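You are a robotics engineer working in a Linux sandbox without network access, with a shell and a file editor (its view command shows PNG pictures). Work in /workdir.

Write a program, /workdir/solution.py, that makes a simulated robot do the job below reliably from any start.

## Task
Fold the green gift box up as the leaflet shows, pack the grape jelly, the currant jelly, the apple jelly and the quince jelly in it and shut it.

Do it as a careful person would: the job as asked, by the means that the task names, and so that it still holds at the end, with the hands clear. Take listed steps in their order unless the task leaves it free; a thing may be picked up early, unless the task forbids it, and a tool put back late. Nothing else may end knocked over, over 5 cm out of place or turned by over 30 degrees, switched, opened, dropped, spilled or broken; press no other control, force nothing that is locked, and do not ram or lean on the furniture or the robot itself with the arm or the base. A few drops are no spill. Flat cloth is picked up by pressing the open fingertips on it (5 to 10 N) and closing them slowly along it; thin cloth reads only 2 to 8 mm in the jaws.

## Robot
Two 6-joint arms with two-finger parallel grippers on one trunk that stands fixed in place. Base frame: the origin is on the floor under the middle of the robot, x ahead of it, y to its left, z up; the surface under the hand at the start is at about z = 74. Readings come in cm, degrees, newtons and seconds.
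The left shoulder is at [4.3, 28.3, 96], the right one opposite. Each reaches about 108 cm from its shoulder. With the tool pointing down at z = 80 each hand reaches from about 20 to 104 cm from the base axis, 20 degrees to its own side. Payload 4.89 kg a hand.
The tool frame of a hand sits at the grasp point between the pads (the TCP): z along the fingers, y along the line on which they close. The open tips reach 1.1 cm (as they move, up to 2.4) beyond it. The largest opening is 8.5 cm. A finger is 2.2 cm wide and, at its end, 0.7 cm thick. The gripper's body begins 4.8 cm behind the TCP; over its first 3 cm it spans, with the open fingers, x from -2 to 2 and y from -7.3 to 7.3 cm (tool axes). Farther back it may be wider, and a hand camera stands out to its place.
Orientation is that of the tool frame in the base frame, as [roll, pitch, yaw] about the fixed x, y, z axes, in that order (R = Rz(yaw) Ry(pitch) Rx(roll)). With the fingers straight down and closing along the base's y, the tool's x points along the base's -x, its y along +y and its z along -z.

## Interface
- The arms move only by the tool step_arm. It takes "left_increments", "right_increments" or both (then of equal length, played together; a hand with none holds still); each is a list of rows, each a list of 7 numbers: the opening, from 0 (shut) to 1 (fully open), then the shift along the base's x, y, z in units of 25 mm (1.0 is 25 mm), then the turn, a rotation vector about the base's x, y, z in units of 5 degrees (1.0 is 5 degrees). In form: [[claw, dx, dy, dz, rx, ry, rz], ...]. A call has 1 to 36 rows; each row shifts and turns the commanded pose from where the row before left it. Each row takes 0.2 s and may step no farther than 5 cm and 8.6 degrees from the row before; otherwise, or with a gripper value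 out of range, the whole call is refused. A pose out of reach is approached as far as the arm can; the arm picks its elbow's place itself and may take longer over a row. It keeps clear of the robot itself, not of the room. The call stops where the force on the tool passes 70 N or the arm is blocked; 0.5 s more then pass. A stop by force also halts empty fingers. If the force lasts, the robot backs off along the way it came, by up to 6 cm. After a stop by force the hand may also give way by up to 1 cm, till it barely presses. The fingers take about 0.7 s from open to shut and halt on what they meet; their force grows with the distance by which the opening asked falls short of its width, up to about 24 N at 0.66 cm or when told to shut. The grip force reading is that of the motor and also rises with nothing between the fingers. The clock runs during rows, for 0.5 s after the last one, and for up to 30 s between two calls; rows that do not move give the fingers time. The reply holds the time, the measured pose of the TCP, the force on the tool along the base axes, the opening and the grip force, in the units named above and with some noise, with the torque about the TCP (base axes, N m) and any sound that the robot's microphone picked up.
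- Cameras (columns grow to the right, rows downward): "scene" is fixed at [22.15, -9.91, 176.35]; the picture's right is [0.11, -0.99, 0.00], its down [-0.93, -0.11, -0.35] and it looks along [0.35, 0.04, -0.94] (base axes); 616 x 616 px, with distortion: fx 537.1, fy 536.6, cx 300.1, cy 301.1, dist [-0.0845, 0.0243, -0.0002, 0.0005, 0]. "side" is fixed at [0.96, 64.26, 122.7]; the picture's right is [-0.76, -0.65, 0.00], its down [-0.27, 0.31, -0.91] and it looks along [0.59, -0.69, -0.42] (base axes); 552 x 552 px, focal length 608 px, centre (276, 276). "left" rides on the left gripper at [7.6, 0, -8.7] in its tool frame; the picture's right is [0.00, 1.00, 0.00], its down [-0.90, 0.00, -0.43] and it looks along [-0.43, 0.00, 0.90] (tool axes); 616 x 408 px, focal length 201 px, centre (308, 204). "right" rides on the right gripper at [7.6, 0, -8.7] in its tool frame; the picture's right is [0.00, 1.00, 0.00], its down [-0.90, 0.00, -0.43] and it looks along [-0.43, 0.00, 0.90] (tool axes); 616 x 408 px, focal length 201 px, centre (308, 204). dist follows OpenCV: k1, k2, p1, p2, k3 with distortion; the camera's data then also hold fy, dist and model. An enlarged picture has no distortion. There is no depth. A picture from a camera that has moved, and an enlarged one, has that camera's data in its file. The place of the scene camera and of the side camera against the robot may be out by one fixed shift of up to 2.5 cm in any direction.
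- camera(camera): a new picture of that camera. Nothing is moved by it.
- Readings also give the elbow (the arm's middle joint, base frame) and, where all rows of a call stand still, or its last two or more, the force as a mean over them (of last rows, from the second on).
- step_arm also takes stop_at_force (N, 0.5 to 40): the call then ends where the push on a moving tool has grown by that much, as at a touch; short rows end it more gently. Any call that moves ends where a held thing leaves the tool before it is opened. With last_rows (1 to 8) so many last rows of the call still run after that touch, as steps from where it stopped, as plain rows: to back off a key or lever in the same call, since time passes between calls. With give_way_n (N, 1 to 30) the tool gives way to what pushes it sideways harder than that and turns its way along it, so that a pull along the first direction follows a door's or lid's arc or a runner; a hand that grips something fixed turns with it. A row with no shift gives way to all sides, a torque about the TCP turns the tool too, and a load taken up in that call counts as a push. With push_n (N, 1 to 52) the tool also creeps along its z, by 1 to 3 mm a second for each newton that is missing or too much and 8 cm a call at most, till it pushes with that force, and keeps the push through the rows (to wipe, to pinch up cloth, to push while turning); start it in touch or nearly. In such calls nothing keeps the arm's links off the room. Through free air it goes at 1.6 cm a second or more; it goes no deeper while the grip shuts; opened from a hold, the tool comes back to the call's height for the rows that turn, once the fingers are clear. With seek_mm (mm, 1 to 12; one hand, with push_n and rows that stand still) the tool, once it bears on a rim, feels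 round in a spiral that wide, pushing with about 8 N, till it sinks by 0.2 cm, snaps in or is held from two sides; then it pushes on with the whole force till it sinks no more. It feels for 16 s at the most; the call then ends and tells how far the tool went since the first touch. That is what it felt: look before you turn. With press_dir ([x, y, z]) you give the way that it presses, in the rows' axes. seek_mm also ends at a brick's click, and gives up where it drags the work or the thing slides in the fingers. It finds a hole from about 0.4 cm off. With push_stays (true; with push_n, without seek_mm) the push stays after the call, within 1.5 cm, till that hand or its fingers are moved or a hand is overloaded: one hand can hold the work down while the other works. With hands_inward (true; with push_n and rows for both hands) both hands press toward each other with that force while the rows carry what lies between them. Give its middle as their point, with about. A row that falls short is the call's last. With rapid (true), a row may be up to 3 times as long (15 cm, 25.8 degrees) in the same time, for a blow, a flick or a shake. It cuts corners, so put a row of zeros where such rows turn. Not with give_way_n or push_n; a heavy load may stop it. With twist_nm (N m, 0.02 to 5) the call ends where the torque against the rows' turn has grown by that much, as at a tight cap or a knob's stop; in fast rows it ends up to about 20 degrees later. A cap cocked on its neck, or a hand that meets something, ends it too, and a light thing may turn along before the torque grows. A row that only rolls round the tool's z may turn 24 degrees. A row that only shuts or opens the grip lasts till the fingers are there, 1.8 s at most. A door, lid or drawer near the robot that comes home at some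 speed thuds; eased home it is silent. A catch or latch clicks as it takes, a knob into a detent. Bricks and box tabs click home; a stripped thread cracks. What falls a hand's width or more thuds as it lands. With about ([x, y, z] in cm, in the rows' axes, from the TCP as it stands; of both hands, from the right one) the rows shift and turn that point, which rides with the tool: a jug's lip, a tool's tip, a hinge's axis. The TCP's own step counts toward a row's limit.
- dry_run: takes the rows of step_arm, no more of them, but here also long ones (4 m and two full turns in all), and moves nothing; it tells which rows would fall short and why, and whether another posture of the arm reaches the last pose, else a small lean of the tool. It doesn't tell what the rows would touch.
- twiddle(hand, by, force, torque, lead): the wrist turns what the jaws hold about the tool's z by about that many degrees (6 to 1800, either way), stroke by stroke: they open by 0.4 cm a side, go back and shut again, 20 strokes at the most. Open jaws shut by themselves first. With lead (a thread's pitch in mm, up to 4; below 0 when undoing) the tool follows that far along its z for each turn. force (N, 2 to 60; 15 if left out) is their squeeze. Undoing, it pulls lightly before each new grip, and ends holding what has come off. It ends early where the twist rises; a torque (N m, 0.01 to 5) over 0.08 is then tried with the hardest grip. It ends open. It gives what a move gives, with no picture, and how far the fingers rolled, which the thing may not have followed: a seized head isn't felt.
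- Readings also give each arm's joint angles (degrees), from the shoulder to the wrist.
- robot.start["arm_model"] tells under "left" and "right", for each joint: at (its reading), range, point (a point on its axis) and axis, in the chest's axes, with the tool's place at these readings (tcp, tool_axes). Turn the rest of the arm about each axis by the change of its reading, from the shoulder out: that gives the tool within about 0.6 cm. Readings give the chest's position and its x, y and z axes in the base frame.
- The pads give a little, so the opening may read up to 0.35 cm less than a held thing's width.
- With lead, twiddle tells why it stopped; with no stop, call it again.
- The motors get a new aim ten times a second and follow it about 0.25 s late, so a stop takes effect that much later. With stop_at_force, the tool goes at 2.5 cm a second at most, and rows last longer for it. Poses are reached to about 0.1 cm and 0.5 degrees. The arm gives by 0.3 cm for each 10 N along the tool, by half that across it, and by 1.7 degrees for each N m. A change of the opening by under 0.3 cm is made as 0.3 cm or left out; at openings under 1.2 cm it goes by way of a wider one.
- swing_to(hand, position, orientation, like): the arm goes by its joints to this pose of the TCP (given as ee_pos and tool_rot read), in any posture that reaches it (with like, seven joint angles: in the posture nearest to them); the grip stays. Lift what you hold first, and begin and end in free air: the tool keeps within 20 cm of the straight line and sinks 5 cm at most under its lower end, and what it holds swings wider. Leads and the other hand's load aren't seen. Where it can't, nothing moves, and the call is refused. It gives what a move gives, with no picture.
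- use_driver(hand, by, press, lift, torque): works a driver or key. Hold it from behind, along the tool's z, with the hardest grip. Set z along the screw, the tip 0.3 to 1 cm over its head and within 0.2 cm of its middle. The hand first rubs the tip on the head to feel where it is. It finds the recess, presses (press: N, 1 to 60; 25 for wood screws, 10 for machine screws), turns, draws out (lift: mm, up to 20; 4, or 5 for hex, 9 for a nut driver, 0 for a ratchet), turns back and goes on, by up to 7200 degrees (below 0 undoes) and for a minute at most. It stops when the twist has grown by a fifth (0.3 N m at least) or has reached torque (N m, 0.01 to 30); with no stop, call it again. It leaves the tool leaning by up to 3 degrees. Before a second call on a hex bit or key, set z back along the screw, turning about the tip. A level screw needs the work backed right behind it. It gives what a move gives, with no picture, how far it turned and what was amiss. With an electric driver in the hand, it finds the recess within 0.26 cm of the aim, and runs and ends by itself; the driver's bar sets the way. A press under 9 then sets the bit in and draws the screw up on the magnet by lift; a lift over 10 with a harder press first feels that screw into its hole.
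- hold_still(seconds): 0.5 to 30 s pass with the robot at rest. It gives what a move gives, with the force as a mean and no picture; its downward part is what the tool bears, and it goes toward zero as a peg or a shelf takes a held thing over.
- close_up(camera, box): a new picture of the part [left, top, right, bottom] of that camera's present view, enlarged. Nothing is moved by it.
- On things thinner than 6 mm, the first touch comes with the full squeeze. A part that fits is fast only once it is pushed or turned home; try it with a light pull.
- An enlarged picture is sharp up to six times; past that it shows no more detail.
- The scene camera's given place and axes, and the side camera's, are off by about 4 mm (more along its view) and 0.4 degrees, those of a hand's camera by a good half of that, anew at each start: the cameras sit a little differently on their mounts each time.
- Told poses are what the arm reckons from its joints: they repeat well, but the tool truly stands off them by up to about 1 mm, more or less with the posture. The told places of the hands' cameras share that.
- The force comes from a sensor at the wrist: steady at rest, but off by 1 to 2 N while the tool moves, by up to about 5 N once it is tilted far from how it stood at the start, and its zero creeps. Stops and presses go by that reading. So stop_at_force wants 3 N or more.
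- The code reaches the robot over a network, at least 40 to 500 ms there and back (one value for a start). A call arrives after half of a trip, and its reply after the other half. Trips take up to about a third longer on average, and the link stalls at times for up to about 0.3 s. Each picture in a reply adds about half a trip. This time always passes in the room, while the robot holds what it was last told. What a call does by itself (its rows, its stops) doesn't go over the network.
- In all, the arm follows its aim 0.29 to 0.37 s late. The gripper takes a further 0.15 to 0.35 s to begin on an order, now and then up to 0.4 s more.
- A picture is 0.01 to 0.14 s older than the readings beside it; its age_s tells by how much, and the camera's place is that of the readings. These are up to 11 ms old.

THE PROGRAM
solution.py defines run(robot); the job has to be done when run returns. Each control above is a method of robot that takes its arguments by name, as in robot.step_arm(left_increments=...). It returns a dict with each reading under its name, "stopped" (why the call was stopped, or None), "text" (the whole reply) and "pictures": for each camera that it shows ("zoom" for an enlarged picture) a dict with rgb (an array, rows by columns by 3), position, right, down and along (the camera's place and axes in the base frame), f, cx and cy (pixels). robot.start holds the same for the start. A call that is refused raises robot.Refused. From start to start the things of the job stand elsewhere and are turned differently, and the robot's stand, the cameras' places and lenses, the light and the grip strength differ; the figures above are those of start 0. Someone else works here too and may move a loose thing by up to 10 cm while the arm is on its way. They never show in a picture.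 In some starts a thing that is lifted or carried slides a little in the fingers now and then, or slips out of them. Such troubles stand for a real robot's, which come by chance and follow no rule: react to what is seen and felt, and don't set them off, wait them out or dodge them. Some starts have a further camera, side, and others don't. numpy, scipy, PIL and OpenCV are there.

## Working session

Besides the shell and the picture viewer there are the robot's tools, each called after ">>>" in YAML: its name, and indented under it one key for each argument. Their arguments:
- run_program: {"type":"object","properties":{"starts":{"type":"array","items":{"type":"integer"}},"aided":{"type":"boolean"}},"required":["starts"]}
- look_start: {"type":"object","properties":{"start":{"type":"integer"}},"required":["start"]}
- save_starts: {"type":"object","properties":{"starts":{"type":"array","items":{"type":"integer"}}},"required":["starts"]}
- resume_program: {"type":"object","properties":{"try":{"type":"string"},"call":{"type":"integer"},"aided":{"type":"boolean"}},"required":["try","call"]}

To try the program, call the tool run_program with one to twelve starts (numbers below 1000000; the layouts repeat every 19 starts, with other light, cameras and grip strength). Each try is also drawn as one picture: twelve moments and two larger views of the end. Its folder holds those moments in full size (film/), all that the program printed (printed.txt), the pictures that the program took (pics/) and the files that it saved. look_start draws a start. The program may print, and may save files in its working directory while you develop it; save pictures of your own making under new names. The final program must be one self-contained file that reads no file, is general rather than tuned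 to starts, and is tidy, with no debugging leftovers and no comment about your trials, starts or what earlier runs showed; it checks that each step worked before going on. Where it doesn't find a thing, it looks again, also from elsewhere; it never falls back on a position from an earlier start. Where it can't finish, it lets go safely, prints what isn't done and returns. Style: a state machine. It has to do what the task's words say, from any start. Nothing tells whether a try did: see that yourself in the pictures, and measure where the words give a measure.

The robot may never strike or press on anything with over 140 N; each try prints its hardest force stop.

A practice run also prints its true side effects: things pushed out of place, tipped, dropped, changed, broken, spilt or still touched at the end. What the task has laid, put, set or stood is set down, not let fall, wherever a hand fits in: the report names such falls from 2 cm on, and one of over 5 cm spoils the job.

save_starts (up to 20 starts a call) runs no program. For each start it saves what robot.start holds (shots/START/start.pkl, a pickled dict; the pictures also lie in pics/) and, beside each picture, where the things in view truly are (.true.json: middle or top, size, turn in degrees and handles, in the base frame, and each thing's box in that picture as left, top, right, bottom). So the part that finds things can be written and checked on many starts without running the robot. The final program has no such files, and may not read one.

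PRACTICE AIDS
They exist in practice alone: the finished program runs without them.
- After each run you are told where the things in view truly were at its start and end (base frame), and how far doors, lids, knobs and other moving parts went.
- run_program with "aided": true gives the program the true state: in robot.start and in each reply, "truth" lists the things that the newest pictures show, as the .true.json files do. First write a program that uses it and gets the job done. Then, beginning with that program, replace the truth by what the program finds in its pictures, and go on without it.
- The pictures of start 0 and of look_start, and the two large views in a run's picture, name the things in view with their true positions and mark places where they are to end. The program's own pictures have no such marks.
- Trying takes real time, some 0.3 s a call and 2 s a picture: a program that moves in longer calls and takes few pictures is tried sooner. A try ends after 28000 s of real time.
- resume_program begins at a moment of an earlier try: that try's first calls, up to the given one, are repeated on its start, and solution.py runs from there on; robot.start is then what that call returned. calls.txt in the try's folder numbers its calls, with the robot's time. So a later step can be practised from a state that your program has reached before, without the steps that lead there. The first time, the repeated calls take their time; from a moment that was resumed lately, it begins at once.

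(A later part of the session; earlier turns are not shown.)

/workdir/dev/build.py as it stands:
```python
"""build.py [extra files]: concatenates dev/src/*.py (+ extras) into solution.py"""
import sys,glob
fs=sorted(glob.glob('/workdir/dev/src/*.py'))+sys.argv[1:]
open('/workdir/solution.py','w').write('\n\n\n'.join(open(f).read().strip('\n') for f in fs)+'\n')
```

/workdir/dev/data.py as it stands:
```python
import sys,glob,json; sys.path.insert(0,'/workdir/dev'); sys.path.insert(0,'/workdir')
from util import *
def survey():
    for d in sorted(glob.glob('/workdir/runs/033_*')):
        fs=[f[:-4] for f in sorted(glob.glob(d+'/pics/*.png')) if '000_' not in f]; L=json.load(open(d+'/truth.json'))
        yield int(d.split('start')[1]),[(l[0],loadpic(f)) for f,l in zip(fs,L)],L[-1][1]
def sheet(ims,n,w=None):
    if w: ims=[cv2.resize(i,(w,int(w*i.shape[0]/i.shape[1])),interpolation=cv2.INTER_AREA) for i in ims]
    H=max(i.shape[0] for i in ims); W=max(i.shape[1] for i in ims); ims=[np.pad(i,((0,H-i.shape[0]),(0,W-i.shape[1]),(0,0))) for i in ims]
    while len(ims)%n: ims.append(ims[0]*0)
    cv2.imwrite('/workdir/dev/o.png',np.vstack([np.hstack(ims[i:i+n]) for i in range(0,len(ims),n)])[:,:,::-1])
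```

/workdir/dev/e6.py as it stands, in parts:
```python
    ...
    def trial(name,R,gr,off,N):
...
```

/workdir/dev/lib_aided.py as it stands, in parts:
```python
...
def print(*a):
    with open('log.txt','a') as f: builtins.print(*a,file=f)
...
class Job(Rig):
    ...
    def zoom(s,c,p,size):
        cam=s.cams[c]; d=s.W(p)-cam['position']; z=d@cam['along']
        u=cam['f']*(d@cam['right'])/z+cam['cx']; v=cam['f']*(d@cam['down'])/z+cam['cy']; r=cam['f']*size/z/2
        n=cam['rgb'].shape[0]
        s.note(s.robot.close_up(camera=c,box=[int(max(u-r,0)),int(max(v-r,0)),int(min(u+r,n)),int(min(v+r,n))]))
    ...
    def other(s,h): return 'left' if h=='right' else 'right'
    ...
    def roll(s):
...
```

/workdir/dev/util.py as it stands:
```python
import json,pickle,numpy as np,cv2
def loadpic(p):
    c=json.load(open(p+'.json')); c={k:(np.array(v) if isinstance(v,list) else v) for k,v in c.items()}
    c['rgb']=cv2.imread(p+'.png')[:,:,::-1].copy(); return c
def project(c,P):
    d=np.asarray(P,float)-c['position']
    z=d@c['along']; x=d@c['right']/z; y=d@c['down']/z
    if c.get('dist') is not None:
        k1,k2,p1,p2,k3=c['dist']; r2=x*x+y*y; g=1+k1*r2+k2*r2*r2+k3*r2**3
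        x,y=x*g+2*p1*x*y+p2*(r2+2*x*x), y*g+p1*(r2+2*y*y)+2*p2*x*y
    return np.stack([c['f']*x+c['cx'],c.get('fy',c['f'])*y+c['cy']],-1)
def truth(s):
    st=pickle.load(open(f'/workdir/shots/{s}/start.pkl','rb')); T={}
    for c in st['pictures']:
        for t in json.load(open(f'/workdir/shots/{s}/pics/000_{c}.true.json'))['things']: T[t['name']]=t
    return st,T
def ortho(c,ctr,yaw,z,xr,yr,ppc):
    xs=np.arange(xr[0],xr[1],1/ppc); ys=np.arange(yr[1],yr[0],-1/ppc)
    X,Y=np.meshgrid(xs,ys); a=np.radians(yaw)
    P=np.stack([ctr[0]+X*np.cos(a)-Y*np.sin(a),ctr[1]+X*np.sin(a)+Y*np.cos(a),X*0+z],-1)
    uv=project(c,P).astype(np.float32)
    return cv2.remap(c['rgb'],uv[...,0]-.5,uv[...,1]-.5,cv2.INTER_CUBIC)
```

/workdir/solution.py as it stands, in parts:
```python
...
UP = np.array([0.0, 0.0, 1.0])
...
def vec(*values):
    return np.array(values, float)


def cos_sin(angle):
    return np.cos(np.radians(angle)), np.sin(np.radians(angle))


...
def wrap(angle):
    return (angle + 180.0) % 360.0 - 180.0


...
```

View /workdir/dev/o.png

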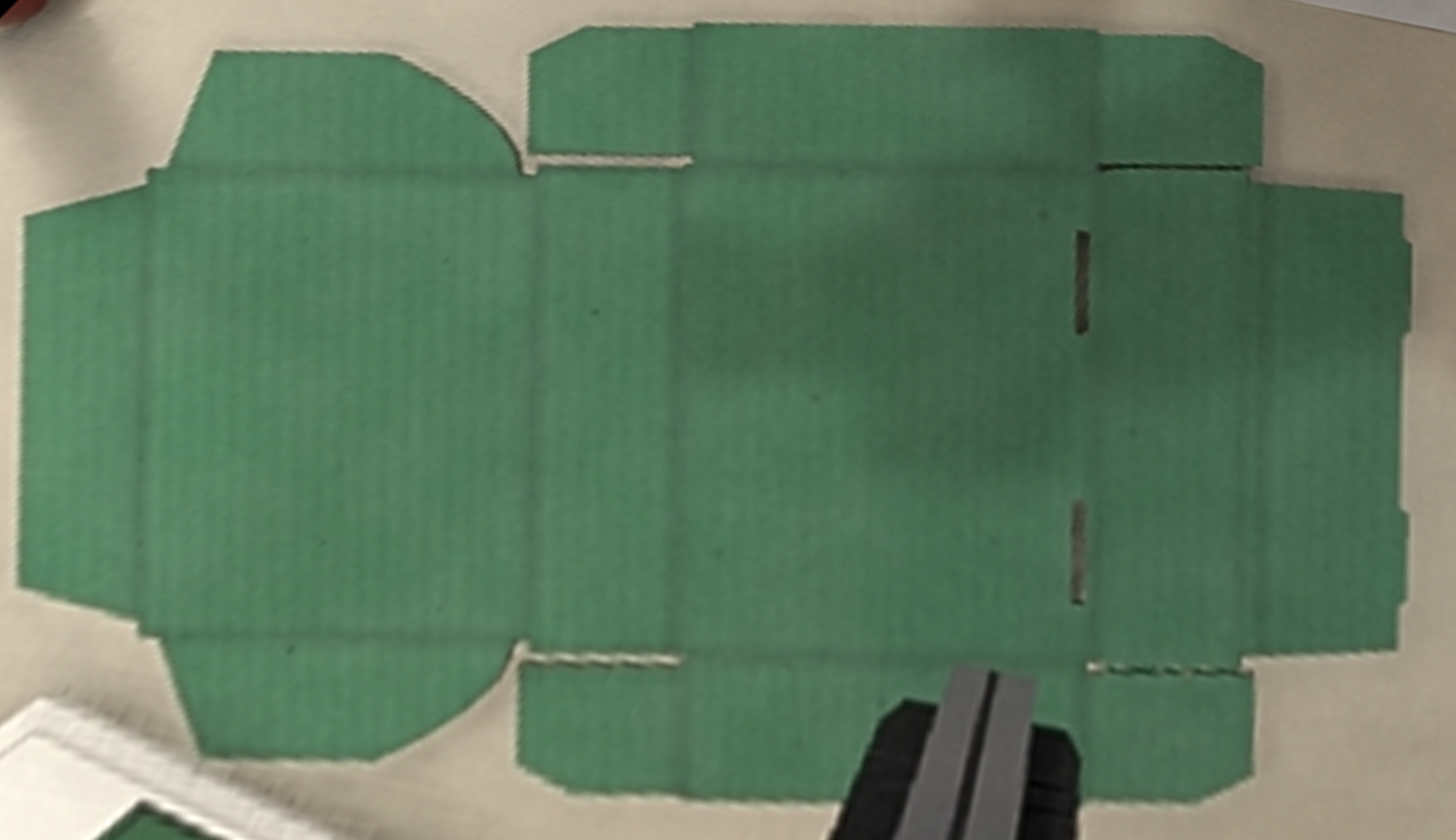

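```bash
cd /workdir; cat > dev/src/30_box.py <<'E'
# ----------------------------------------------------------------------------------- box model

CARD = 0.27
NEAR, FAR = 1, -1
SIDE_NAME = {NEAR: "near", FAR: "far"}

# A panel is hinged to its parent along the line that lies `hinge` cm from the middle of the flat
# blank in the direction `out`; it reaches `length` cm beyond that line.
Panel = namedtuple("Panel", "parent out hinge length outline")


def blank_panels():
    def both_halves(*half):
        return [*half, *[(-x, y) for x, y in reversed(half)]]

    front, back = (0, -1), (0, 1)
    panels = {
        "floor": Panel(None, back, 0, 0, both_halves((8.65, -7.41), (8.65, 7.4))),
        "front wall": Panel("floor", front, 7.41, 5.09, both_halves((8.85, -12.5), (8.85, -7.41))),
        "wall top": Panel("front wall", front, 12.5, 0.69, both_halves((8.35, -13.19), (8.35, -12.5))),
        "inner wall": Panel("wall top", front, 13.19, 5.0, both_halves((8.15, -18.15), (8.35, -13.19))),
        "back wall": Panel("floor", back, 7.4, 5.13, both_halves((8.65, 7.4), (8.65, 12.53))),
        "lid": Panel("back wall", back, 12.53, 13.79, both_halves((8.3, 12.53), (8.3, 26.32))),
        "flap": Panel("lid", back, 26.32, 4.33, both_halves((7.65, 26.32), (6.6, 30.65))),
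    }
    ear = [(9.0, 7.06), (13.6, 7.06), (13.6, 11.0), (12.6, 13.0), (9.0, 13.0)]
    wing = [(8.22, 13.05), (9.75, 13.6), (11.1, 15.2), (12.55, 17.7), (12.55, 24.0), (8.22, 25.6)]
    for sign, name in SIDE_NAME.items():
        side = [(sign * x, y) for x, y in ((8.65, -7.2), (13.78, -7.2), (13.78, 7.2), (8.65, 7.2))]
        panels[name + " side"] = Panel("floor", (sign, 0), 8.65, 5.13, side)
        panels[name + " wing"] = Panel("lid", (sign, 0), 8.22, 4.33, [(sign * x, y) for x, y in wing])
        for end, out in (("front", front), ("back", back)):
            outline = [(sign * x, out[1] * y) for x, y in ear]
            panels[f"{name} {end} ear"] = Panel(name + " side", out, 7.06, 5.94, outline)
    return panels


PANELS = blank_panels()
SLABS = {name: np.array([(x, y, z) for z in (0, CARD) for x, y in panel.outline]) for name, panel in PANELS.items()}
SLAB_ENDS = np.cumsum([len(slab) for slab in SLABS.values()])


def folding(panel, angle):
    """The 4 x 4 transform that folds a panel up about its crease."""
    (x, y), (c, s) = panel.out, cos_sin(angle)
    rotation = np.array([[y * y + c * x * x, (c - 1) * x * y, -s * x],
                         [(c - 1) * x * y, x * x + c * y * y, -s * y],
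                         [s * x, s * y, c]])
    pivot = vec(x * panel.hinge, y * panel.hinge, CARD / 2)
    transform = np.eye(4)
    transform[:3, :3], transform[:3, 3] = rotation, pivot - rotation @ pivot
    return transform


class Box:
    """Where the box lies ("x", "y", "z", "heading" of its y axis) and how far each panel is folded."""

    def __init__(self, state, resting_on="floor"):
        self.state = {**dict.fromkeys(PANELS, 0.0), **state}
        self.resting_on = resting_on

    def __getitem__(self, name):
        return self.state[name]

    def changed(self, changes):
        return Box({**self.state, **changes}, self.resting_on)

    @property
    def origin(self):
        return vec(self["x"], self["y"], self["z"])

    @property
    def axes(self):
        c, s = cos_sin(self["heading"])
        mirror = -1.0 if s > 0 else 1.0
        return np.array([[mirror * s, c, 0], [-mirror * c, s, 0], [0, 0, 1]])

    def to_base(self, points):
        return self.origin + np.asarray(points, float) @ self.axes.T

    def from_base(self, points):
        return (np.asarray(points, float) - self.origin) @ self.axes

    def transforms(self):
        chain = {None: np.eye(4)}
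        for name, panel in PANELS.items():
            chain[name] = chain[panel.parent] @ folding(panel, self[name])
        level = np.linalg.inv(chain[self.resting_on])
        return {name: level @ chain[name] for name in PANELS}

    def corners(self):
        """The corners of all panels in the base frame, one slab after the other."""
        moved = [SLABS[name] @ t[:3, :3].T + t[:3, 3] for name, t in self.transforms().items()]
        return self.to_base(np.vstack(moved))
E
cat > dev/src/40_vision.py <<'E'
# -------------------------------------------------------------------------------------- vision

MOUNT_SPREAD = vec(0.25, 0.25, 0.25, 0.3, 0.3, 0.3)  # how far a hand camera may sit off its told pose


class View:
    """One picture of a hand camera, with its green parts picked out."""

    def __init__(self, hand, picture):
        self.hand = hand
        self.told_place = vec(*picture["position"])
        self.told_axes = np.array([picture["right"], picture["down"], picture["along"]], float).T
        self.focal, self.middle = float(picture["f"]), vec(picture["cx"], picture["cy"]) - 0.5
        self.mount(np.zeros(6))
        self.rgb = np.asarray(picture["rgb"], np.float32)
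        red, green, blue = cv2.split(cv2.GaussianBlur(self.rgb, (0, 0), 0.7))
        self.size = green.shape
        self.greenness = (green - red) / (green + red + 12)
        self.green = (self.greenness > 0.085) & (green > 1.06 * blue + 1)
        self.bright = (self.greenness < 0.05) & (green > 0.42 * np.percentile(green, 85)) & (blue < 1.12 * green)

    def mount(self, error):
        self.place = self.told_place + self.told_axes @ error[:3]
        self.axes = self.told_axes @ Rotation.from_rotvec(error[3:], degrees=True).as_matrix()

    def project(self, points):
        """Pixels of base-frame points, and their depths."""
        seen = (points - self.place) @ self.axes
        depth = seen[..., 2]
        return self.middle + self.focal * seen[..., :2] / np.maximum(depth, 0.5)[..., None], depth

    def on_plane(self, pixels, height):
        """Where the rays through these pixels meet the level plane at this height."""
        rays = np.concatenate([(pixels - self.middle) / self.focal, np.ones_like(pixels[..., :1])], -1) @ self.axes.T
        return self.place + rays * ((height - self.place[2]) / np.minimum(rays[..., 2], -1e-3))[..., None]

    def sample(self, layer, pixels, smooth=cv2.INTER_LINEAR):
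        pixels = pixels.astype(np.float32)
        return cv2.remap(np.asarray(layer, np.float32), pixels[..., 0], pixels[..., 1], smooth)

    def evidence(self):
        """+1 where the picture shows green, -1 where it shows the background, 0 where it cannot tell."""
        return self.green.astype(np.float32) - self.bright

    def outlines(self, corners):
        """The pixels of the box's corners and, for each panel in front of the camera, its outline's indices."""
        pixels, depth = self.project(corners)
        loops = [index[cv2.convexHull(pixels[index].astype(np.float32), returnPoints=False).ravel()]
                 for index in np.split(np.arange(len(corners)), SLAB_ENDS[:-1]) if depth[index].min() > 1.5]
        return pixels, loops

    def silhouette(self, pixels, loops):
        mask = np.zeros(self.size, np.uint8)
        for loop in loops:
            cv2.fillConvexPoly(mask, np.round(pixels[loop] * 8).astype(np.int32), 1, shift=3)
        return mask

    def agreement(self, box):
        """The evidence summed over the box's silhouette."""
        return float((self.evidence() * self.silhouette(*self.outlines(box.corners()))).sum())

    def match_edges(self, corners, reach):
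        """Pairs points of the silhouette with the green's edge within `reach` pixels of them."""
        pixels, loops = self.outlines(corners)
        mask = self.silhouette(pixels, loops)
        first, second, parts = [], [], []
        for loop in loops:
            for a, b in zip(loop, np.roll(loop, -1)):
                count = int(min(np.linalg.norm(pixels[b] - pixels[a]), 900) / 5)
                first += [a] * count
                second += [b] * count
                parts += [(k + 0.5) / count for k in range(count)]
        if not parts:
            return None
        first, second, parts = np.array(first), np.array(second), np.array(parts)[:, None]
        points = pixels[first] * (1 - parts) + pixels[second] * parts
        normals = (pixels[second] - pixels[first]) @ np.array([[0.0, -1.0], [1.0, 0.0]])
        normals /= np.linalg.norm(normals, axis=1, keepdims=True)

        def along(layer, offsets):
            return self.sample(layer, points[:, None] + normals[:, None] * np.asarray(offsets)[..., None])

        outer = (along(mask, [2.0, 4.0]).max(1) < 0.3) & (np.abs(points - self.middle) < self.middle - 3).all(1)
        offsets = np.arange(-reach - 4, reach + 5)
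        greenness = along(self.greenness, offsets)
        drop = greenness[:, 3:-5] - greenness[:, 5:-3]
        valid = (along(self.green, offsets)[:, 1:-7] > 0.5) & (along(self.bright, offsets)[:, 7:-1] > 0.5)
        merit = drop * valid * np.exp(-0.5 * (offsets[4:-4] / reach) ** 2)
        best = np.clip(merit.argmax(1), 1, drop.shape[1] - 2)
        before, peak, after = (drop[np.arange(len(best)), best + k] for k in (-1, 0, 1))
        gap = offsets[4:-4][best] + np.clip(0.5 * (before - after) / np.minimum(before - 2 * peak + after, -1e-6), -1, 1)
        found = outer & (merit.max(1) > 0.035)
        targets = points + normals * gap[:, None]
        return Edges(first[found], second[found], parts[found], normals[found], targets[found])


class Edges(namedtuple("Edges", "first second parts normals targets")):
    """Points on the panels' edges and the places in a picture where they ought to lie."""

    def gaps(self, pixels):
        points = pixels[self.first] * (1 - self.parts) + pixels[self.second] * self.parts
        return ((points - self.targets) * self.normals).sum(1)


def fit_box(box, views, spread, mounts=None, reaches=(12, 8, 5, 3, 3)):
    """Fits the named parts of the box's state (name: expected error) to the green's edges in the views.

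    With `mounts` (hand: six errors) the cameras' mounts are fitted too, in place.  Returns the box,
    the number of edge points that fit it closely and the remaining uncertainty of each name.
    """
    names, hands = list(spread), list(mounts or ())
    sigma = np.concatenate([[spread[name] for name in names], *[MOUNT_SPREAD] * len(hands)])
    prior = np.concatenate([[box[name] for name in names], np.zeros(6 * len(hands))])
    values = np.concatenate([prior[:len(names)], *[mounts[hand] for hand in hands]])

    def apply(trial):
        for hand, error in zip(hands, trial[len(names):].reshape(-1, 6)):
            mounts[hand] = error
            for view in views:
                if view.hand == hand:
                    view.mount(error)
        return box.changed(dict(zip(names, trial)))

    def gaps(trial, matches):
        corners = apply(trial).corners()
        return np.concatenate([[], *[edges.gaps(view.project(corners)[0]) for view, edges in matches]])

    for reach in reaches:
        corners = apply(values).corners()
        matches = [(view, edges) for view in views if (edges := view.match_edges(corners, reach)) is not None]
        gap = gaps(values, matches)
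        slopes = np.stack([(gaps(values + 0.01 * unit, matches) - gap) / 0.01 for unit in np.eye(len(values))], 1)
        step = np.zeros(len(values))
        for tolerance in np.geomspace(reach, max(0.6, reach / 5), 4):
            weights = 0.25 / (1 + ((gap + slopes @ step) / tolerance) ** 2) ** 2
            information = slopes.T @ (slopes * weights[:, None]) + np.diag(sigma ** -2.0)
            step = -np.linalg.solve(information, slopes.T @ (weights * gap) + (values - prior) / sigma ** 2)
        values = values + step
    support = int((np.abs(gap + slopes @ step) < 1.2).sum())
    return apply(values), support, dict(zip(names, np.sqrt(np.diag(np.linalg.inv(information)))))


def table_grid(centre, half_size, cell):
    """Base-frame points of a square patch at the centre's height; rows run along x, columns along y."""
    steps = np.arange(-half_size, half_size + cell / 2, cell)
    return centre + np.stack(np.meshgrid(steps, steps, [0.0], indexing="ij"), -1)[:, :, 0]


def search_box(box, views, distance, turns):
    """The shift (up to `distance`) and the turn that lay the box's silhouette best on the green."""
    cell, half = 0.5, 36.0
    wide = table_grid(box.origin, half + distance, cell)
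    seen = []
    for view in views:
        pixels, depth = view.project(wide)
        seen.append(view.sample(view.evidence(), pixels) * (depth > 1.5).astype(np.float32))
    best = (-np.inf, {})
    for angle in turns:
        corners = box.changed({"heading": box["heading"] + angle}).corners()
        score = 0
        for view, evidence in zip(views, seen):
            shadow = view.place + (corners - view.place) * (
                (view.place[2] - box["z"]) / np.maximum(view.place[2] - corners[:, 2:], 2.0))
            cells = ((shadow - box.origin)[:, 1::-1] + half) / cell
            template = np.zeros((int(2 * half / cell) + 1,) * 2, np.float32)
            for slab in np.split(cells, SLAB_ENDS[:-1]):
                cv2.fillConvexPoly(template, cv2.convexHull(np.round(slab * 8).astype(np.int32)), 1.0, shift=3)
            score = score + cv2.matchTemplate(evidence, template, cv2.TM_CCORR)
        if score.max() > best[0]:
            dx, dy = np.array(np.unravel_index(score.argmax(), score.shape)) * cell - distance
            best = (score.max(), {"x": box["x"] + dx, "y": box["y"] + dy, "heading": wrap(box["heading"] + angle)})
    return box.changed(best[1])
E
python dev/build.py; cat > dev/t1.py <<'E'
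from data import *
import solution as S, time
np.set_printoptions(precision=2,suppress=True,linewidth=200)
acc=[]
for n,P,T in survey():
    V=[S.View(h,c) for h,c in P]; b=T['green gift box']; t=time.time()
    box=S.search_box(S.Box(dict(x=70,y=0,z=74,heading=0)),V[:4],25,range(0,360,5)); t1=time.time()-t
    c=box.state.copy()
    box,sup,sd=S.fit_box(box,V[:6],dict(x=3,y=3,heading=5))
    c2=box.state.copy()
    M={h:np.zeros(6) for h in S.HANDS}
    box,sup2,sd=S.fit_box(box,V[:6],dict(x=3,y=3,heading=5,z=.01),M,(5,3,3,3))
    e=lambda c:np.array([c['x']-b['centre'][0],c['y']-b['centre'][1],S.wrap(c['heading']-90-b['yaw']),c['z']-74])
    print(n,e(c),e(c2),sup,e(box.state),sup2,M['left'],M['right'],f'{t1:.1f} {time.time()-t:.1f}')
    for v in V[4:6]:
        Y,X=np.meshgrid(np.arange(-20,32,1/28),np.arange(-15,15,1/28)); px,_=v.project(box.to_base(np.stack([X,Y,X*0+.2],-1)))
        w=v.sample(v.green|v.bright|cv2.dilate(v.green.astype(np.uint8),np.ones((5,5)))>0,px); acc.append((v.sample(v.greenness,px)*w,w))
g=sum(a for a,w in acc)+sum(a[::-1] for a,w in acc); g/=sum(w+w[::-1] for a,w in acc)+1e-6
im=np.dstack([np.clip((g+.05)*900,0,255)]*3).astype(np.uint8)
for p in S.PANELS.values():
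    o=np.array(p.outline); cv2.polylines(im,[np.round(np.c_[o[:,1]+20,o[:,0]+15]*28*8).astype(np.int32)],True,(255,0,0),1,cv2.LINE_AA,3)
np.save('/tmp/g.npy',g); sheet([im[420:]],1)
E
cd dev; python t1.py
```

```text
19 [-0.3  0.3  1.   0. ] [ 0.09  0.13 -0.04  0.  ] 362 [-0.04 -0.23 -0.16 -0.  ] 597 [-0.04  0.18 -0.13 -0.2  -0.17  0.12] [-0.19 -0.19 -0.24  0.08 -0.26 -0.13] 0.6 0.7
20 [ 0.2 -0.2  2.   0. ] [-0.1  -0.11  0.36  0.  ] 499 [-0.07 -0.03  0.37 -0.  ] 503 [ 0.06  0.01 -0.23 -0.    0.03  0.  ] [-0.08 -0.01  0.03 -0.24  0.15 -0.01] 0.6 0.7
24 [-0.1  0.3  2.   0. ] [0.32 0.25 0.14 0.  ] 355 [ 0.05  0.07  0.16 -0.  ] 670 [ 0.08  0.05 -0.61 -0.08 -0.23 -0.02] [-0.16 -0.05 -0.35 -0.01 -0.11 -0.1 ] 0.6 0.7
25 [ 0.1 -0.2 -1.   0. ] [-0.06 -0.07  0.03  0.  ] 325 [ 0.07  0.03 -0.66 -0.  ] 688 [ 0.2   0.15  0.11 -0.12  0.2  -0.05] [-0.01 -0.26 -0.22  0.02  0.11 -0.16] 0.6 0.7
27 [-0.6 -0.1  3.   0. ] [-0.07 -0.19  0.33  0.  ] 423 [-0.03 -0.08  0.21 -0.  ] 601 [ 0.01 -0.1  -0.21 -0.11  0.14  0.12] [ 0.13  0.08 -0.1  -0.14  0.04  0.03] 0.6 0.7
31 [0.3 0.1 2.  0. ] [ 0.17 -0.01 -0.01  0.  ] 344 [ 0.01 -0.03 -0.03 -0.  ] 619 [-0.15 -0.03 -0.14 -0.11 -0.07 -0.16] [ 0.03 -0.26 -0.21  0.05  0.11  0.02] 0.6 0.7
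33 [-0.3  0.1  0.   0. ] [-0.14 -0.    0.25  0.  ] 356 [-0.14  0.01  0.13 -0.  ] 518 [ 0.12  0.04 -0.21 -0.02  0.05 -0.05] [-0.07 -0.08 -0.43 -0.11  0.07  0.17] 0.6 0.7
37 [0.1 0.2 2.  0. ] [ 0.04 -0.11 -0.02  0.  ] 507 [-0.06  0.    0.   -0.  ] 543 [-0.07  0.04  0.08  0.09 -0.01  0.1 ] [ 0.1  -0.05 -0.17 -0.05  0.17 -0.11] 0.6 0.7
```

View /workdir/dev/o.png

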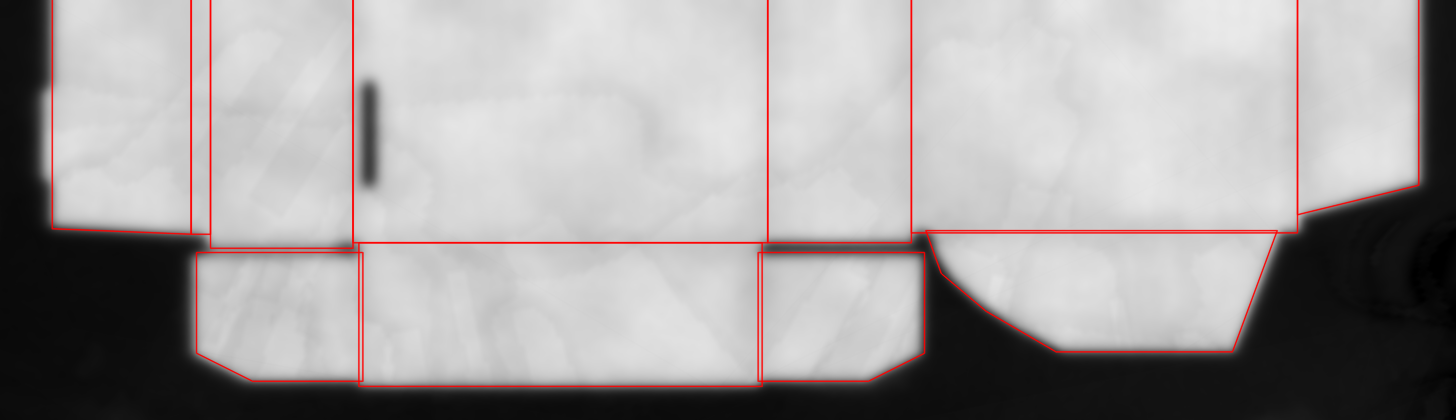

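```bash
cd /workdir/dev; python - <<'E'
import numpy as np
g=np.load('/tmp/g.npy'); xs=np.arange(-15,15,1/28); ys=np.arange(-20,32,1/28)
def cross(v,c):
    lo,hi=v[-8:].mean(),v[:8].mean(); m=(lo+hi)/2; i=np.where(v<m)[0][0]; return c[i-1]+(c[i]-c[i-1])*(v[i-1]-m)/(v[i-1]-v[i])
def ex(y0,y1,x):
    k=(xs>x-1)&(xs<x+1); return round(cross(g[k][:,(ys>y0)&(ys<y1)].mean(1),xs[k])+1/56,2)
def ey(x0,x1,y,s):
    k=(ys>y-1)&(ys<y+1); return round(cross(g[(xs>x0)&(xs<x1)][:,k].mean(0)[::s],ys[k][::s]),2)
print('side',ex(-6,6,13.78),'ear',ex(-10.5,-8,13.6),ex(8,10.5,13.6),'wing',ex(18.5,23.5,12.55),'inner',ex(-17.5,-17,8.2),ex(-15,-14.5,8.3),'flap',ex(27.4,27.6,7.4),ex(29.4,29.6,6.9))
print('flap end',ey(-5,5,30.65,1),'inner end',ey(-2,2,-18.15,-1),'tab',ey(3.8,5.8,-18.4,-1),'ear end',ey(10,12,-13,-1),ey(11.5,12,13,1))
print([(x,ey(x-.05,x+.05,y,-1)) for x,y in((10.5,14.4),(11,15.1),(11.5,15.9),(12,16.8))],[(x,ey(x-.05,x+.05,y,1)) for x,y in((9.5,25.1),(11.5,24.4))])
E
```

```text
side 13.8 ear 13.61 13.61 wing 12.55 inner 8.13 8.28 flap 7.44 6.89
flap end 30.73 inner end -18.19 tab -18.49 ear end -13.14 12.9
[(10.5, np.float64(14.63)), (11, np.float64(15.22)), (11.5, np.float64(15.99)), (12, np.float64(16.92))] [(9.5, np.float64(25.27)), (11.5, np.float64(24.49))]
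```

```bash
cd /workdir/dev; python - <<'E'
from data import *
A={}
for s in range(19):
    st,T=truth(s); b=T['green gift box']; c=np.array(b['centre'][:2]); a=np.radians(b['yaw']); R=np.array([[np.cos(a),-np.sin(a)],[np.sin(a),np.cos(a)]])
    for k,t in T.items():
        if 'pivot' in t:
            p=(np.array(t['pivot'][:2])-c)@R; q=(np.array(t['centre'][:2])-c)@R
            A.setdefault(k.replace('left ','').replace('right ','')[15:],[]).append([abs(p[0]),p[1],abs(q[0]),q[1]])
for k,v in A.items(): print(k,len(v),np.mean(v,0).round(2))
g=np.load('/tmp/g.npy'); xs=np.arange(-15,15,1/28); ys=np.arange(-20,32,1/28)
v=g[(xs>3.5)&(xs<6)].mean(0); k=(ys>-7.5)&(ys<-6); w=v[k].max()-v[k]; print('slot',(w*ys[k]).sum()/w.sum())
im=np.dstack([np.clip((g+.05)*900,0,255)]*3).astype(np.uint8)[640:830,120:1000]
sheet([cv2.resize(im,None,fx=1.6,fy=1.6)],1)
E
```

```text
inner wall 12 [  0.05 -13.19   0.07 -15.71]
wall top 11 [  0.08 -12.5    0.06 -12.86]
front ear 26 [11.27 -7.06 11.21 -9.98]
front wall 11 [ 0.04 -7.41  0.05 -9.96]
side 20 [8.65e+00 1.00e-02 1.12e+01 0.00e+00]
lid wing 27 [ 8.22 19.44 10.16 19.74]
lid flap 16 [ 0.13 26.32  0.13 28.42]
lid 16 [ 0.07 12.53  0.09 19.43]
back ear 20 [11.28  7.07 11.2   9.94]
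back wall 11 [0.05 7.4  0.05 9.98]
slot -6.842016770996008
```

```bash
cd /workdir; python - <<'E'
import re
p='dev/src/30_box.py'; s=open(p).read()
s=s.replace('''    wing = [(8.22, 13.05), (9.75, 13.6), (11.1, 15.2), (12.55, 17.7), (12.55, 24.0), (8.22, 25.6)]
''','''    wing = [(8.22, 13.05), (9.7, 13.7), (11.1, 15.35), (12.55, 17.9), (12.55, 24.15), (8.22, 25.75)]
    tab = [(3.1, -18.1), (6.4, -18.1), (6.4, -18.42), (3.1, -18.42)]
''').replace('''        for end, out in (("front"''','''        panels[name + " tab"] = Panel("inner wall", front, 18.1, 0.3, [(sign * x, y) for x, y in tab])
        for end, out in (("front"''').replace("(8.15, -18.15)","(8.15, -18.12)")
open(p,'w').write(s)
p='dev/src/40_vision.py'; s=open(p).read()
s=s.replace("targets = points + normals * gap[:, None]","targets = points + normals * (gap[:, None] + EDGE_BLEED)").replace("class View:",'''class View:''').replace("its told pose\n","its told pose\nEDGE_BLEED = 0.3  # pixels by which the brighter table spreads over the card's edge\n")
open(p,'w').write(s)
E
python dev/build.py; cd dev; python t1.py;  python - <<'E'
import numpy as np
g=np.load('/tmp/g.npy'); xs=np.arange(-15,15,1/28); ys=np.arange(-20,32,1/28)
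def cross(v,c):
    lo,hi=v[-8:].mean(),v[:8].mean(); m=(lo+hi)/2; i=np.where(v<m)[0][0]; return c[i-1]+(c[i]-c[i-1])*(v[i-1]-m)/(v[i-1]-v[i])
def ex(y0,y1,x):
    k=(xs>x-1)&(xs<x+1); return round(cross(g[k][:,(ys>y0)&(ys<y1)].mean(1),xs[k])+1/56,2)
def ey(x0,x1,y,s):
    k=(ys>y-1)&(ys<y+1); return round(cross(g[(xs>x0)&(xs<x1)][:,k].mean(0)[::s],ys[k][::s]),2)
print('side',ex(-6,6,13.78),'ear',ex(-10.5,-8,13.6),ex(8,10.5,13.6),'wing',ex(18.5,23.5,12.55))
print('flap end',ey(-5,5,30.65,1),'inner end',ey(-2,2,-18.15,-1),'tab',ey(3.8,5.8,-18.4,-1),'ear end',ey(10,12,-13,-1),ey(11.5,12,13,1))
E
```

```text
19 [-0.3  0.3  1.   0. ] [0.1  0.17 0.04 0.  ] 382 [-0.01 -0.12 -0.13 -0.  ] 670 [-0.03  0.19 -0.1  -0.19 -0.13  0.21] [-0.2  -0.25 -0.13  0.   -0.14 -0.08] 0.5 0.7
20 [ 0.2 -0.2  2.   0. ] [-0.12 -0.13  0.34  0.  ] 524 [-0.04 -0.06  0.37 -0.  ] 556 [ 0.06  0.01 -0.12 -0.05  0.03  0.  ] [ 0.01 -0.01  0.08 -0.22  0.09 -0.04] 0.5 0.7
24 [-0.1  0.3  2.   0. ] [0.28 0.32 0.11 0.  ] 386 [ 0.02  0.08  0.13 -0.  ] 716 [-0.04  0.1  -0.64 -0.   -0.11  0.08] [-0.2  -0.09 -0.3  -0.02 -0.08 -0.07] 0.5 0.7
25 [ 0.1 -0.2 -1.   0. ] [-0.02 -0.1   0.14  0.  ] 327 [ 0.09  0.05 -0.61  0.  ] 722 [ 0.19  0.19  0.19 -0.05  0.21 -0.12] [-0.04 -0.22 -0.12  0.06  0.19 -0.2 ] 0.5 0.7
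27 [-0.6 -0.1  3.   0. ] [-0.1  -0.18  0.34  0.  ] 511 [-0.03 -0.01  0.21 -0.  ] 666 [ 0.03 -0.12 -0.17 -0.08  0.13  0.2 ] [ 0.17  0.06 -0.06 -0.14  0.03  0.06] 0.5 0.7
31 [0.3 0.1 2.  0. ] [ 0.33 -0.17  0.11  0.  ] 410 [ 0.   -0.06  0.02 -0.  ] 672 [-0.11 -0.05 -0.05 -0.1  -0.14 -0.22] [ 0.06 -0.23 -0.15  0.14  0.11  0.01] 0.5 0.7
33 [-0.3  0.1  0.   0. ] [-0.15 -0.06  0.08  0.  ] 450 [-0.11  0.01  0.11 -0.  ] 576 [ 0.11  0.07 -0.13 -0.02  0.04 -0.06] [-0.05 -0.08 -0.37 -0.13  0.07  0.13] 0.5 0.7
37 [ 0.6 -0.3  2.   0. ] [ 0.05 -0.15 -0.08  0.  ] 531 [ 0.01 -0.05 -0.04  0.  ] 603 [-0.06  0.02  0.2   0.02 -0.05  0.12] [ 0.09 -0.01 -0.08 -0.01  0.14 -0.12] 0.5 0.7
side 13.77 ear 13.58 13.58 wing 12.51
flap end 30.72 inner end -18.12 tab -18.42 ear end -13.08 12.93
```

```bash
cd /workdir; sed -i 's/(6.6, 30.65)/(6.6, 30.72)/; s/back, 26.32, 4.33/back, 26.32, 4.38/' dev/src/30_box.py; python dev/build.py; cd dev; python - <<'E'
from data import *
ims=[]
for n,P,T in survey():
    for name in ('grape','apple','currant','quince'):
        k=0 if name in('grape','apple') else 1
        for i in (k,2+k,6+k): ims.append(ortho(P[i][1],T[name+' jelly']['centre'],-90,78,(-4.5,4.5),(-4.5,4.5),14))
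sheet(ims,12)
E
```

```text
(no output)
```

View /workdir/dev/o.png

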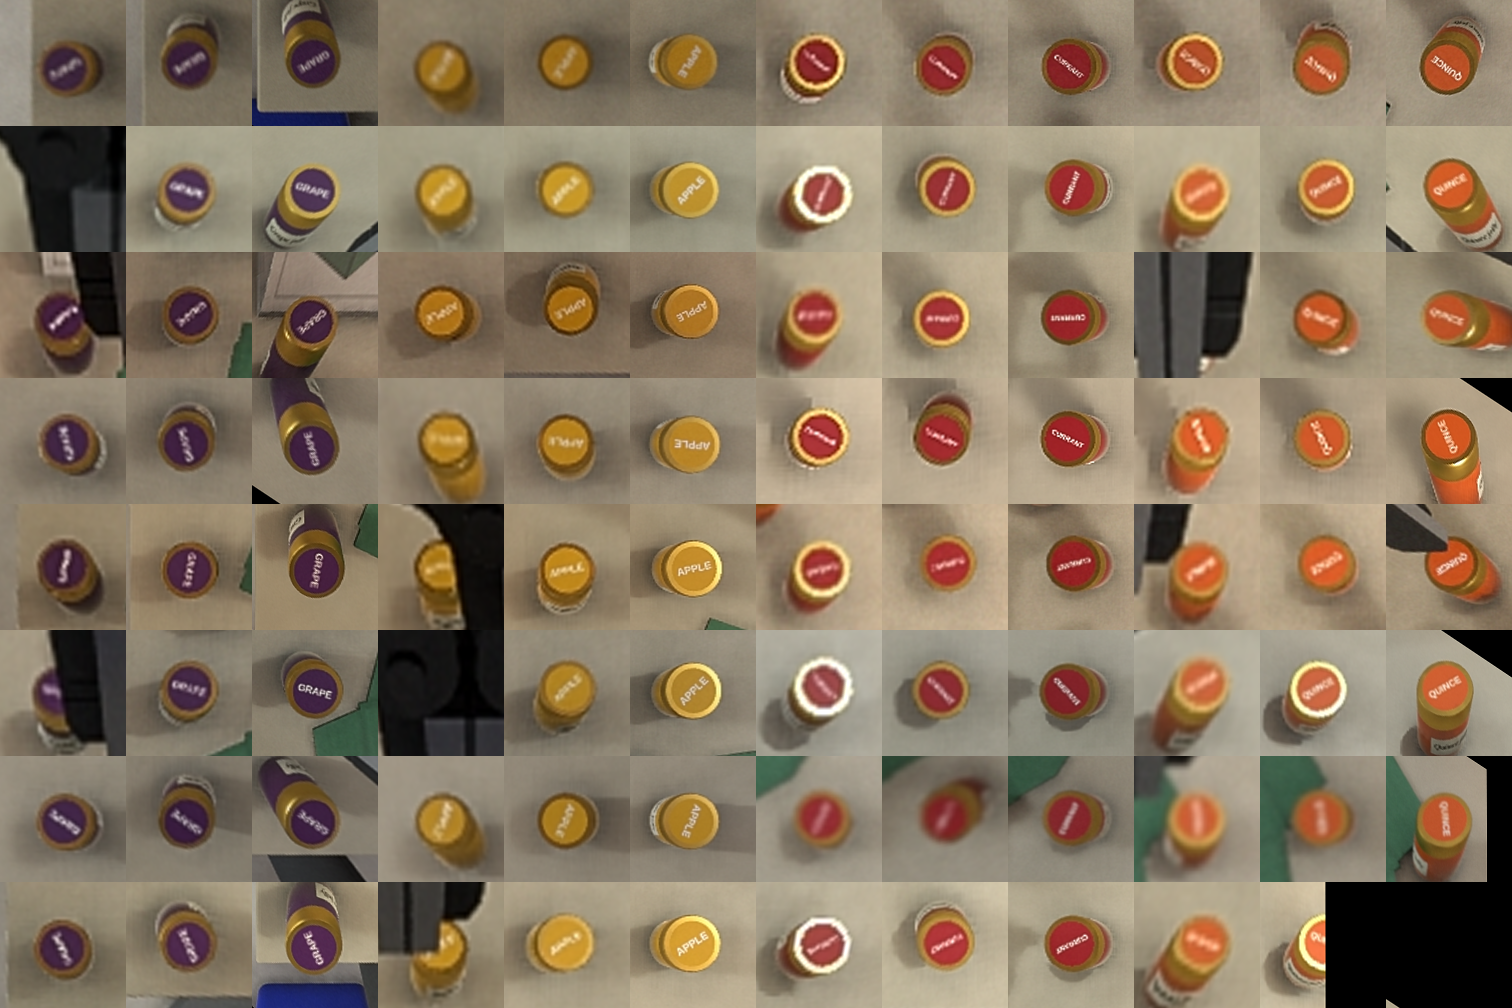

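```bash
cd /workdir; cat > dev/src/45_jars.py <<'E'
JAR_RADIUS, JAR_HEIGHT = 2.05, 4.0
LID_HUES = {"grape": -68.0, "currant": -3.0, "apple": 41.0, "quince": 19.0}
TABLE_TINT = vec(1.0, 0.96, 0.84)


def balanced(view, centre):
    """The view's colours, scaled so that the table round this point has its usual tint and a red of 1."""
    pixels, _ = view.project(table_grid(centre, 16.0, 1.0))
    plain = view.sample(view.bright, pixels) > 0.9
    if plain.sum() < 30:
        return None
    return view.rgb * (TABLE_TINT / np.median(view.sample(view.rgb, pixels)[plain], 0)).astype(np.float32)


def find_jars(views, centre, half_size, cell):
    """Finds jar lids within a square round a point of the table.  Returns name: (place, score).

    A lid is a colourful disc of the right size with a plain ring round it, except toward the camera,
    where the jar's own side shows.  The hue of the disc tells the jelly.
    """
    grid = table_grid(centre + JAR_HEIGHT * UP, half_size, cell)
    offset = table_grid(vec(0, 0, 0), cell * np.ceil(3.0 / cell), cell)[..., :2]
    radius = np.linalg.norm(offset, axis=-1)
    disc = np.clip((JAR_RADIUS - radius) / cell + 0.5, 0, 1)
    ring = (1 - disc) * (radius < 2.9)
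    rim = disc * (radius > 1.55)

    def mean(layer, kernel, total=None):
        return cv2.filter2D(layer, -1, (kernel / (total or kernel.sum())).astype(np.float32))

    score = weight = colour = 0
    for view in views:
        rgb = balanced(view, centre)
        if rgb is None:
            continue
        pixels, depth = view.project(grid)
        rgb = view.sample(rgb, pixels)
        neutral = rgb / TABLE_TINT.astype(np.float32)
        high, low = neutral.max(-1), neutral.min(-1)
        vivid = np.clip(((high - low) / (high + 0.1) - 0.14) / 0.2, 0, 1) * (rgb[..., 0] > 1.02 * rgb[..., 1])
        lid = np.maximum(vivid, np.clip((low - 1.15) / 0.15, 0, 1)).astype(np.float32)
        seen = (((high > 0.38) | (vivid > 0.5) | (view.sample(view.green, pixels) > 0.5)) & (depth > 3))
        away = (grid - view.place)[..., :2] / (view.place[2] - grid[..., 2:])
        slant = np.linalg.norm(away, axis=-1)
        around = mean(lid, ring) + sum(
            away[..., k] / np.maximum(slant, 0.2) * mean(lid, ring * offset[..., k] / np.maximum(radius, 1), ring.sum())
            for k in (0, 1))
        trust = np.clip(mean(seen.astype(np.float32), disc + ring) * 8 - 7, 0, 1) / (1 + slant ** 2) ** 2
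        score = score + trust * (0.5 * mean(vivid, disc - rim) + 0.5 * mean(lid, rim) - around)
        colour = colour + trust[..., None] * mean(rgb * vivid[..., None], radius < 1.2)
        weight = weight + trust
    if np.isscalar(weight):
        return {}
    score = score / (weight + 0.02)
    peaks = np.argwhere((score == ndimage.maximum_filter(score, int(3 / cell))) & (score > 0.3))
    jars = {}
    for i, j in sorted(peaks, key=lambda peak: score[tuple(peak)]):
        hue = wrap(cv2.cvtColor(colour[i, j].astype(np.float32)[None, None], cv2.COLOR_RGB2HSV)[0, 0, 0])
        name = min(LID_HUES, key=lambda kind: abs(LID_HUES[kind] - hue))
        DEBUG.append((name, grid[i, j, :2], score[i, j], hue, weight[i, j]))
        if abs(LID_HUES[name] - hue) < 30:
            jars[name] = (grid[i, j] - JAR_HEIGHT * UP, float(score[i, j]))
    return jars
DEBUG=[]
E
python dev/build.py; cat > dev/t2.py <<'E'
from data import *
import solution as S, time
np.set_printoptions(precision=2,suppress=True,linewidth=200)
def report(T,tag):
    out=[]
    for name,p,sc,hue,w in S.DEBUG[::-1]:
        d=p-T[name+' jelly']['centre'][:2]
        out.append(f"{name[0]}{'' if np.hypot(*d)<1 else '!!'+str(p.round().astype(int))} {sc:.2f} h{hue:.0f}"+(f" e{np.hypot(*d):.2f}" if np.hypot(*d)<1 else ''))
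    print(tag,' | '.join(out)); S.DEBUG.clear()
for n,P,T in survey():
    V=[S.View(h,c) for h,c in P]
    box=S.search_box(S.Box(dict(x=70,y=0,z=74,heading=0)),V[:4],25,range(0,360,5))
    box,sup,sd=S.fit_box(box,V[:6],dict(x=3,y=3,heading=5))
    M={h:np.zeros(6) for h in S.HANDS}
    box,sup2,sd=S.fit_box(box,V[:6],dict(x=3,y=3,heading=5,z=.01),M,(5,3,3,3))
    for v in V: v.mount(M[v.hand])
    t=time.time(); S.find_jars(V[:6],box.origin,55,.25); report(T,f'{n} {time.time()-t:.1f}s')
    for v,name in zip(V[6:],('apple','currant')):
        S.find_jars([v],np.array([*T[name+' jelly']['centre'][:2],74])+[.03,.04,0],13,.1); report(T,'    hover '+name)
E
cd dev; python t2.py
```

```text
19 0.5s a 0.88 h40 e0.05 | q 0.84 h18 e0.26 | c 0.84 h-1 e0.18 | a!![ 54 -50] 0.63 h37 | g 0.58 h-58 e0.21 | c!![ 60 -51] 0.56 h1 | a!![110 -50] 0.36 h33 | a!![110 -26] 0.32 h36 | a!![110  15] 0.32 h35 | a!![110 -43] 0.30 h35
    hover apple a 0.86 h40 e0.14
    hover currant c 0.91 h-2 e0.16 | q 0.80 h18 e0.21
20 0.5s a 0.87 h40 e0.07 | q 0.84 h18 e0.15 | c 0.81 h-1 e0.14 | c!![ 74 -56] 0.68 h1 | g 0.67 h-58 e0.20 | a!![ 68 -54] 0.67 h37 | c!![ 75 -63] 0.46 h1 | a!![123 -36] 0.36 h36
    hover apple a 0.88 h40 e0.14 | a!![83 24] 0.32 h39
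    hover currant c 0.90 h-1 e0.14 | c!![ 75 -55] 0.54 h3 | a!![ 69 -55] 0.36 h35
24 0.5s a 0.88 h39 e0.13 | g 0.78 h-64 e0.11 | q 0.72 h20 e0.22 | c 0.49 h1 e0.29
    hover apple a 0.90 h38 e0.23
    hover currant c 0.90 h-2 e0.14 | c!![ 68 -50] 0.50 h2 | q 0.42 h25 e0.56
25 0.5s a 0.85 h40 e0.33 | q 0.81 h19 e0.27 | g 0.69 h-65 e0.12 | c 0.68 h-2 e0.19 | a!![ 58 -50] 0.49 h37 | c!![ 65 -51] 0.39 h1
    hover apple a 0.88 h40 e0.16
    hover currant c 0.90 h-2 e0.21
27 0.5s a 0.87 h42 e0.15 | g 0.70 h-61 e0.05 | q 0.62 h19 e0.12 | c 0.56 h-1 e0.11
    hover apple a 0.85 h41 e0.05
    hover currant c 0.91 h-2 e0.21 | q 0.75 h19 e0.16
31 0.5s a 0.83 h41 e0.16 | g 0.70 h-47 e0.08 | c 0.66 h2 e0.02 | q 0.56 h19 e0.09 | a!![ 73 -54] 0.52 h36 | c!![ 79 -55] 0.32 h1
    hover apple a 0.86 h41 e0.05 | g 0.84 h-70 e0.05
    hover currant c 0.90 h-2 e0.07
33 0.5s a 0.80 h42 e0.17 | q 0.79 h18 e0.15 | c 0.74 h-2 e0.15 | g 0.68 h-66 e0.17 | c!![ 65 -50] 0.62 h1
    hover apple a 0.88 h41 e0.05
    hover currant c 0.90 h-2 e0.14
37 0.5s a 0.83 h41 e0.05 | c 0.80 h-0 e0.05 | q 0.74 h19 e0.33 | g 0.72 h-59 e0.06 | c!![ 70 -60] 0.68 h2 | a!![ 64 -59] 0.68 h37 | a!![119 -34] 0.33 h36 | a!![119 -30] 0.33 h36 | a!![118  37] 0.32 h35
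    hover apple a 0.81 h41 e0.14
    hover currant c 0.90 h-2 e0.07
```

```bash
cd /workdir; python - <<'E'
p='dev/src/45_jars.py'; s=open(p).read()
s=s.replace('''        lid = np.maximum(vivid, np.clip((low - 1.15) / 0.15, 0, 1)).astype(np.float32)
''','''        glare = np.clip((high - 1.1) / 0.15, 0, 1)
        yellowness = (rgb[..., 1] - rgb[..., 2]) / (np.abs(rgb[..., 0] - rgb[..., 2]) + 0.05)
        gold = np.maximum(vivid * np.clip((yellowness - 0.1) / 0.25, 0, 1), glare)
''').replace("around = mean(lid, ring)","around = mean(vivid, ring)").replace("* mean(lid, ring * offset","* mean(vivid, ring * offset").replace("(0.5 * mean(vivid, disc - rim) + 0.5 * mean(lid, rim) - around)","(np.sqrt(np.abs(mean(vivid, disc - rim) * mean(gold, rim))) - around)")
open(p,'w').write(s)
E
python dev/build.py; cd dev; python t2.py | grep -v hover.apple
```

```text
19 0.5s a 0.88 h40 e0.05 | q 0.88 h18 e0.26 | c 0.84 h-1 e0.18 | g 0.65 h-58 e0.21 | a!![ 54 -50] 0.60 h37 | a!![110 -25] 0.51 h35 | a!![110   5] 0.44 h35 | a!![110 -50] 0.36 h33 | a!![110  15] 0.34 h35 | a!![110  19] 0.34 h35 | a!![110 -43] 0.30 h35 | a!![110 -36] 0.30 h36
    hover currant c 0.86 h-2 e0.16 | q 0.79 h18 e0.21
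20 0.5s a 0.87 h40 e0.07 | q 0.86 h18 e0.15 | c 0.83 h-1 e0.14 | g 0.65 h-60 e0.21 | a!![ 69 -54] 0.65 h37 | a!![123 -36] 0.43 h36 | c!![ 75 -56] 0.32 h2 | a!![124  -1] 0.30 h34
    hover currant c 0.86 h-1 e0.14 | a!![ 69 -55] 0.36 h35
24 0.5s a 0.88 h39 e0.13 | c 0.87 h0 e0.08 | q 0.87 h20 e0.22 | g 0.71 h-65 e0.19 | a!![115 -28] 0.53 h37 | a!![115 -26] 0.53 h37 | c!![ 66 -48] 0.50 h4 | a!![ 59 -48] 0.38 h37
    hover currant c 0.83 h-2 e0.14 | q 0.42 h25 e0.56
25 0.5s q 0.87 h19 e0.38 | c 0.86 h-2 e0.24 | a 0.86 h40 e0.33 | g 0.69 h-65 e0.12 | a!![ 60 -50] 0.61 h38 | a!![115 -21] 0.50 h36 | a!![115 -28] 0.49 h37 | a!![115 -25] 0.40 h37 | a!![115   5] 0.38 h33 | c!![ 65 -51] 0.36 h0
    hover currant c 0.83 h-2 e0.14
27 0.5s c 0.91 h-1 e0.11 | q 0.89 h19 e0.12 | a 0.87 h42 e0.15 | g 0.70 h-61 e0.05 | a!![119 -29] 0.45 h38 | a!![120  10] 0.32 h35 | a!![120  -4] 0.31 h34
    hover currant c 0.84 h-2 e0.21 | q 0.75 h19 e0.16
31 0.5s q 0.88 h19 e0.59 | a 0.86 h41 e0.41 | c 0.80 h2 e0.02 | a!![ 74 -54] 0.75 h36 | g 0.68 h-47 e0.08 | c!![ 79 -56] 0.56 h2 | c!![ 79 -61] 0.43 h6 | c!![ 80 -53] 0.30 h2
    hover currant c 0.85 h-2 e0.07
33 0.5s a 0.89 h42 e0.17 | q 0.85 h18 e0.15 | c 0.85 h-2 e0.15 | g 0.68 h-66 e0.17 | a!![ 61 -41] 0.42 h40 | a!![115 -19] 0.38 h38 | c!![ 67 -43] 0.36 h1 | a!![115 -13] 0.30 h38
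    hover currant c 0.86 h-2 e0.14
37 0.5s c 0.86 h-0 e0.05 | a 0.84 h41 e0.05 | q 0.75 h19 e0.33 | g 0.67 h-59 e0.06 | a!![ 64 -59] 0.67 h37 | a!![120 -29] 0.59 h36 | a!![120 -35] 0.47 h36 | a!![120 -38] 0.46 h36 | c!![ 70 -61] 0.42 h2 | a!![120   0] 0.35 h35 | a!![118  37] 0.31 h35
    hover currant c 0.85 h-2 e0.07
```

```bash
cd /workdir/dev; cat > t3.py <<'E'
from data import *
import solution as S, time
from scipy import ndimage
ims=[]
for n,P,T in survey():
    V=[S.View(h,c) for h,c in P]
    box=S.search_box(S.Box(dict(x=70,y=0,z=74,heading=0)),V[:4],25,range(0,360,5))
    box,sup,sd=S.fit_box(box,V[:6],dict(x=3,y=3,heading=5))
    M={h:np.zeros(6) for h in S.HANDS}
    box,sup2,sd=S.fit_box(box,V[:6],dict(x=3,y=3,heading=5,z=.01),M,(5,3,3,3))
    for v in V: v.mount(M[v.hand])
    g=S.table_grid(np.array([70,-5,74.]),60,.5)[45:-45]
    row=[]
    for v in V[:4]:
        px,d=v.project(g); rgb=v.sample(S.balanced(v,box.origin),px)
        row.append(np.clip(rgb*170,0,255).astype(np.uint8)[::-1,::-1])
    if n in (19,24,25,31,37): ims+=row
sheet(ims,4,360)
E
python t3.py
```

```text
(no output)
```

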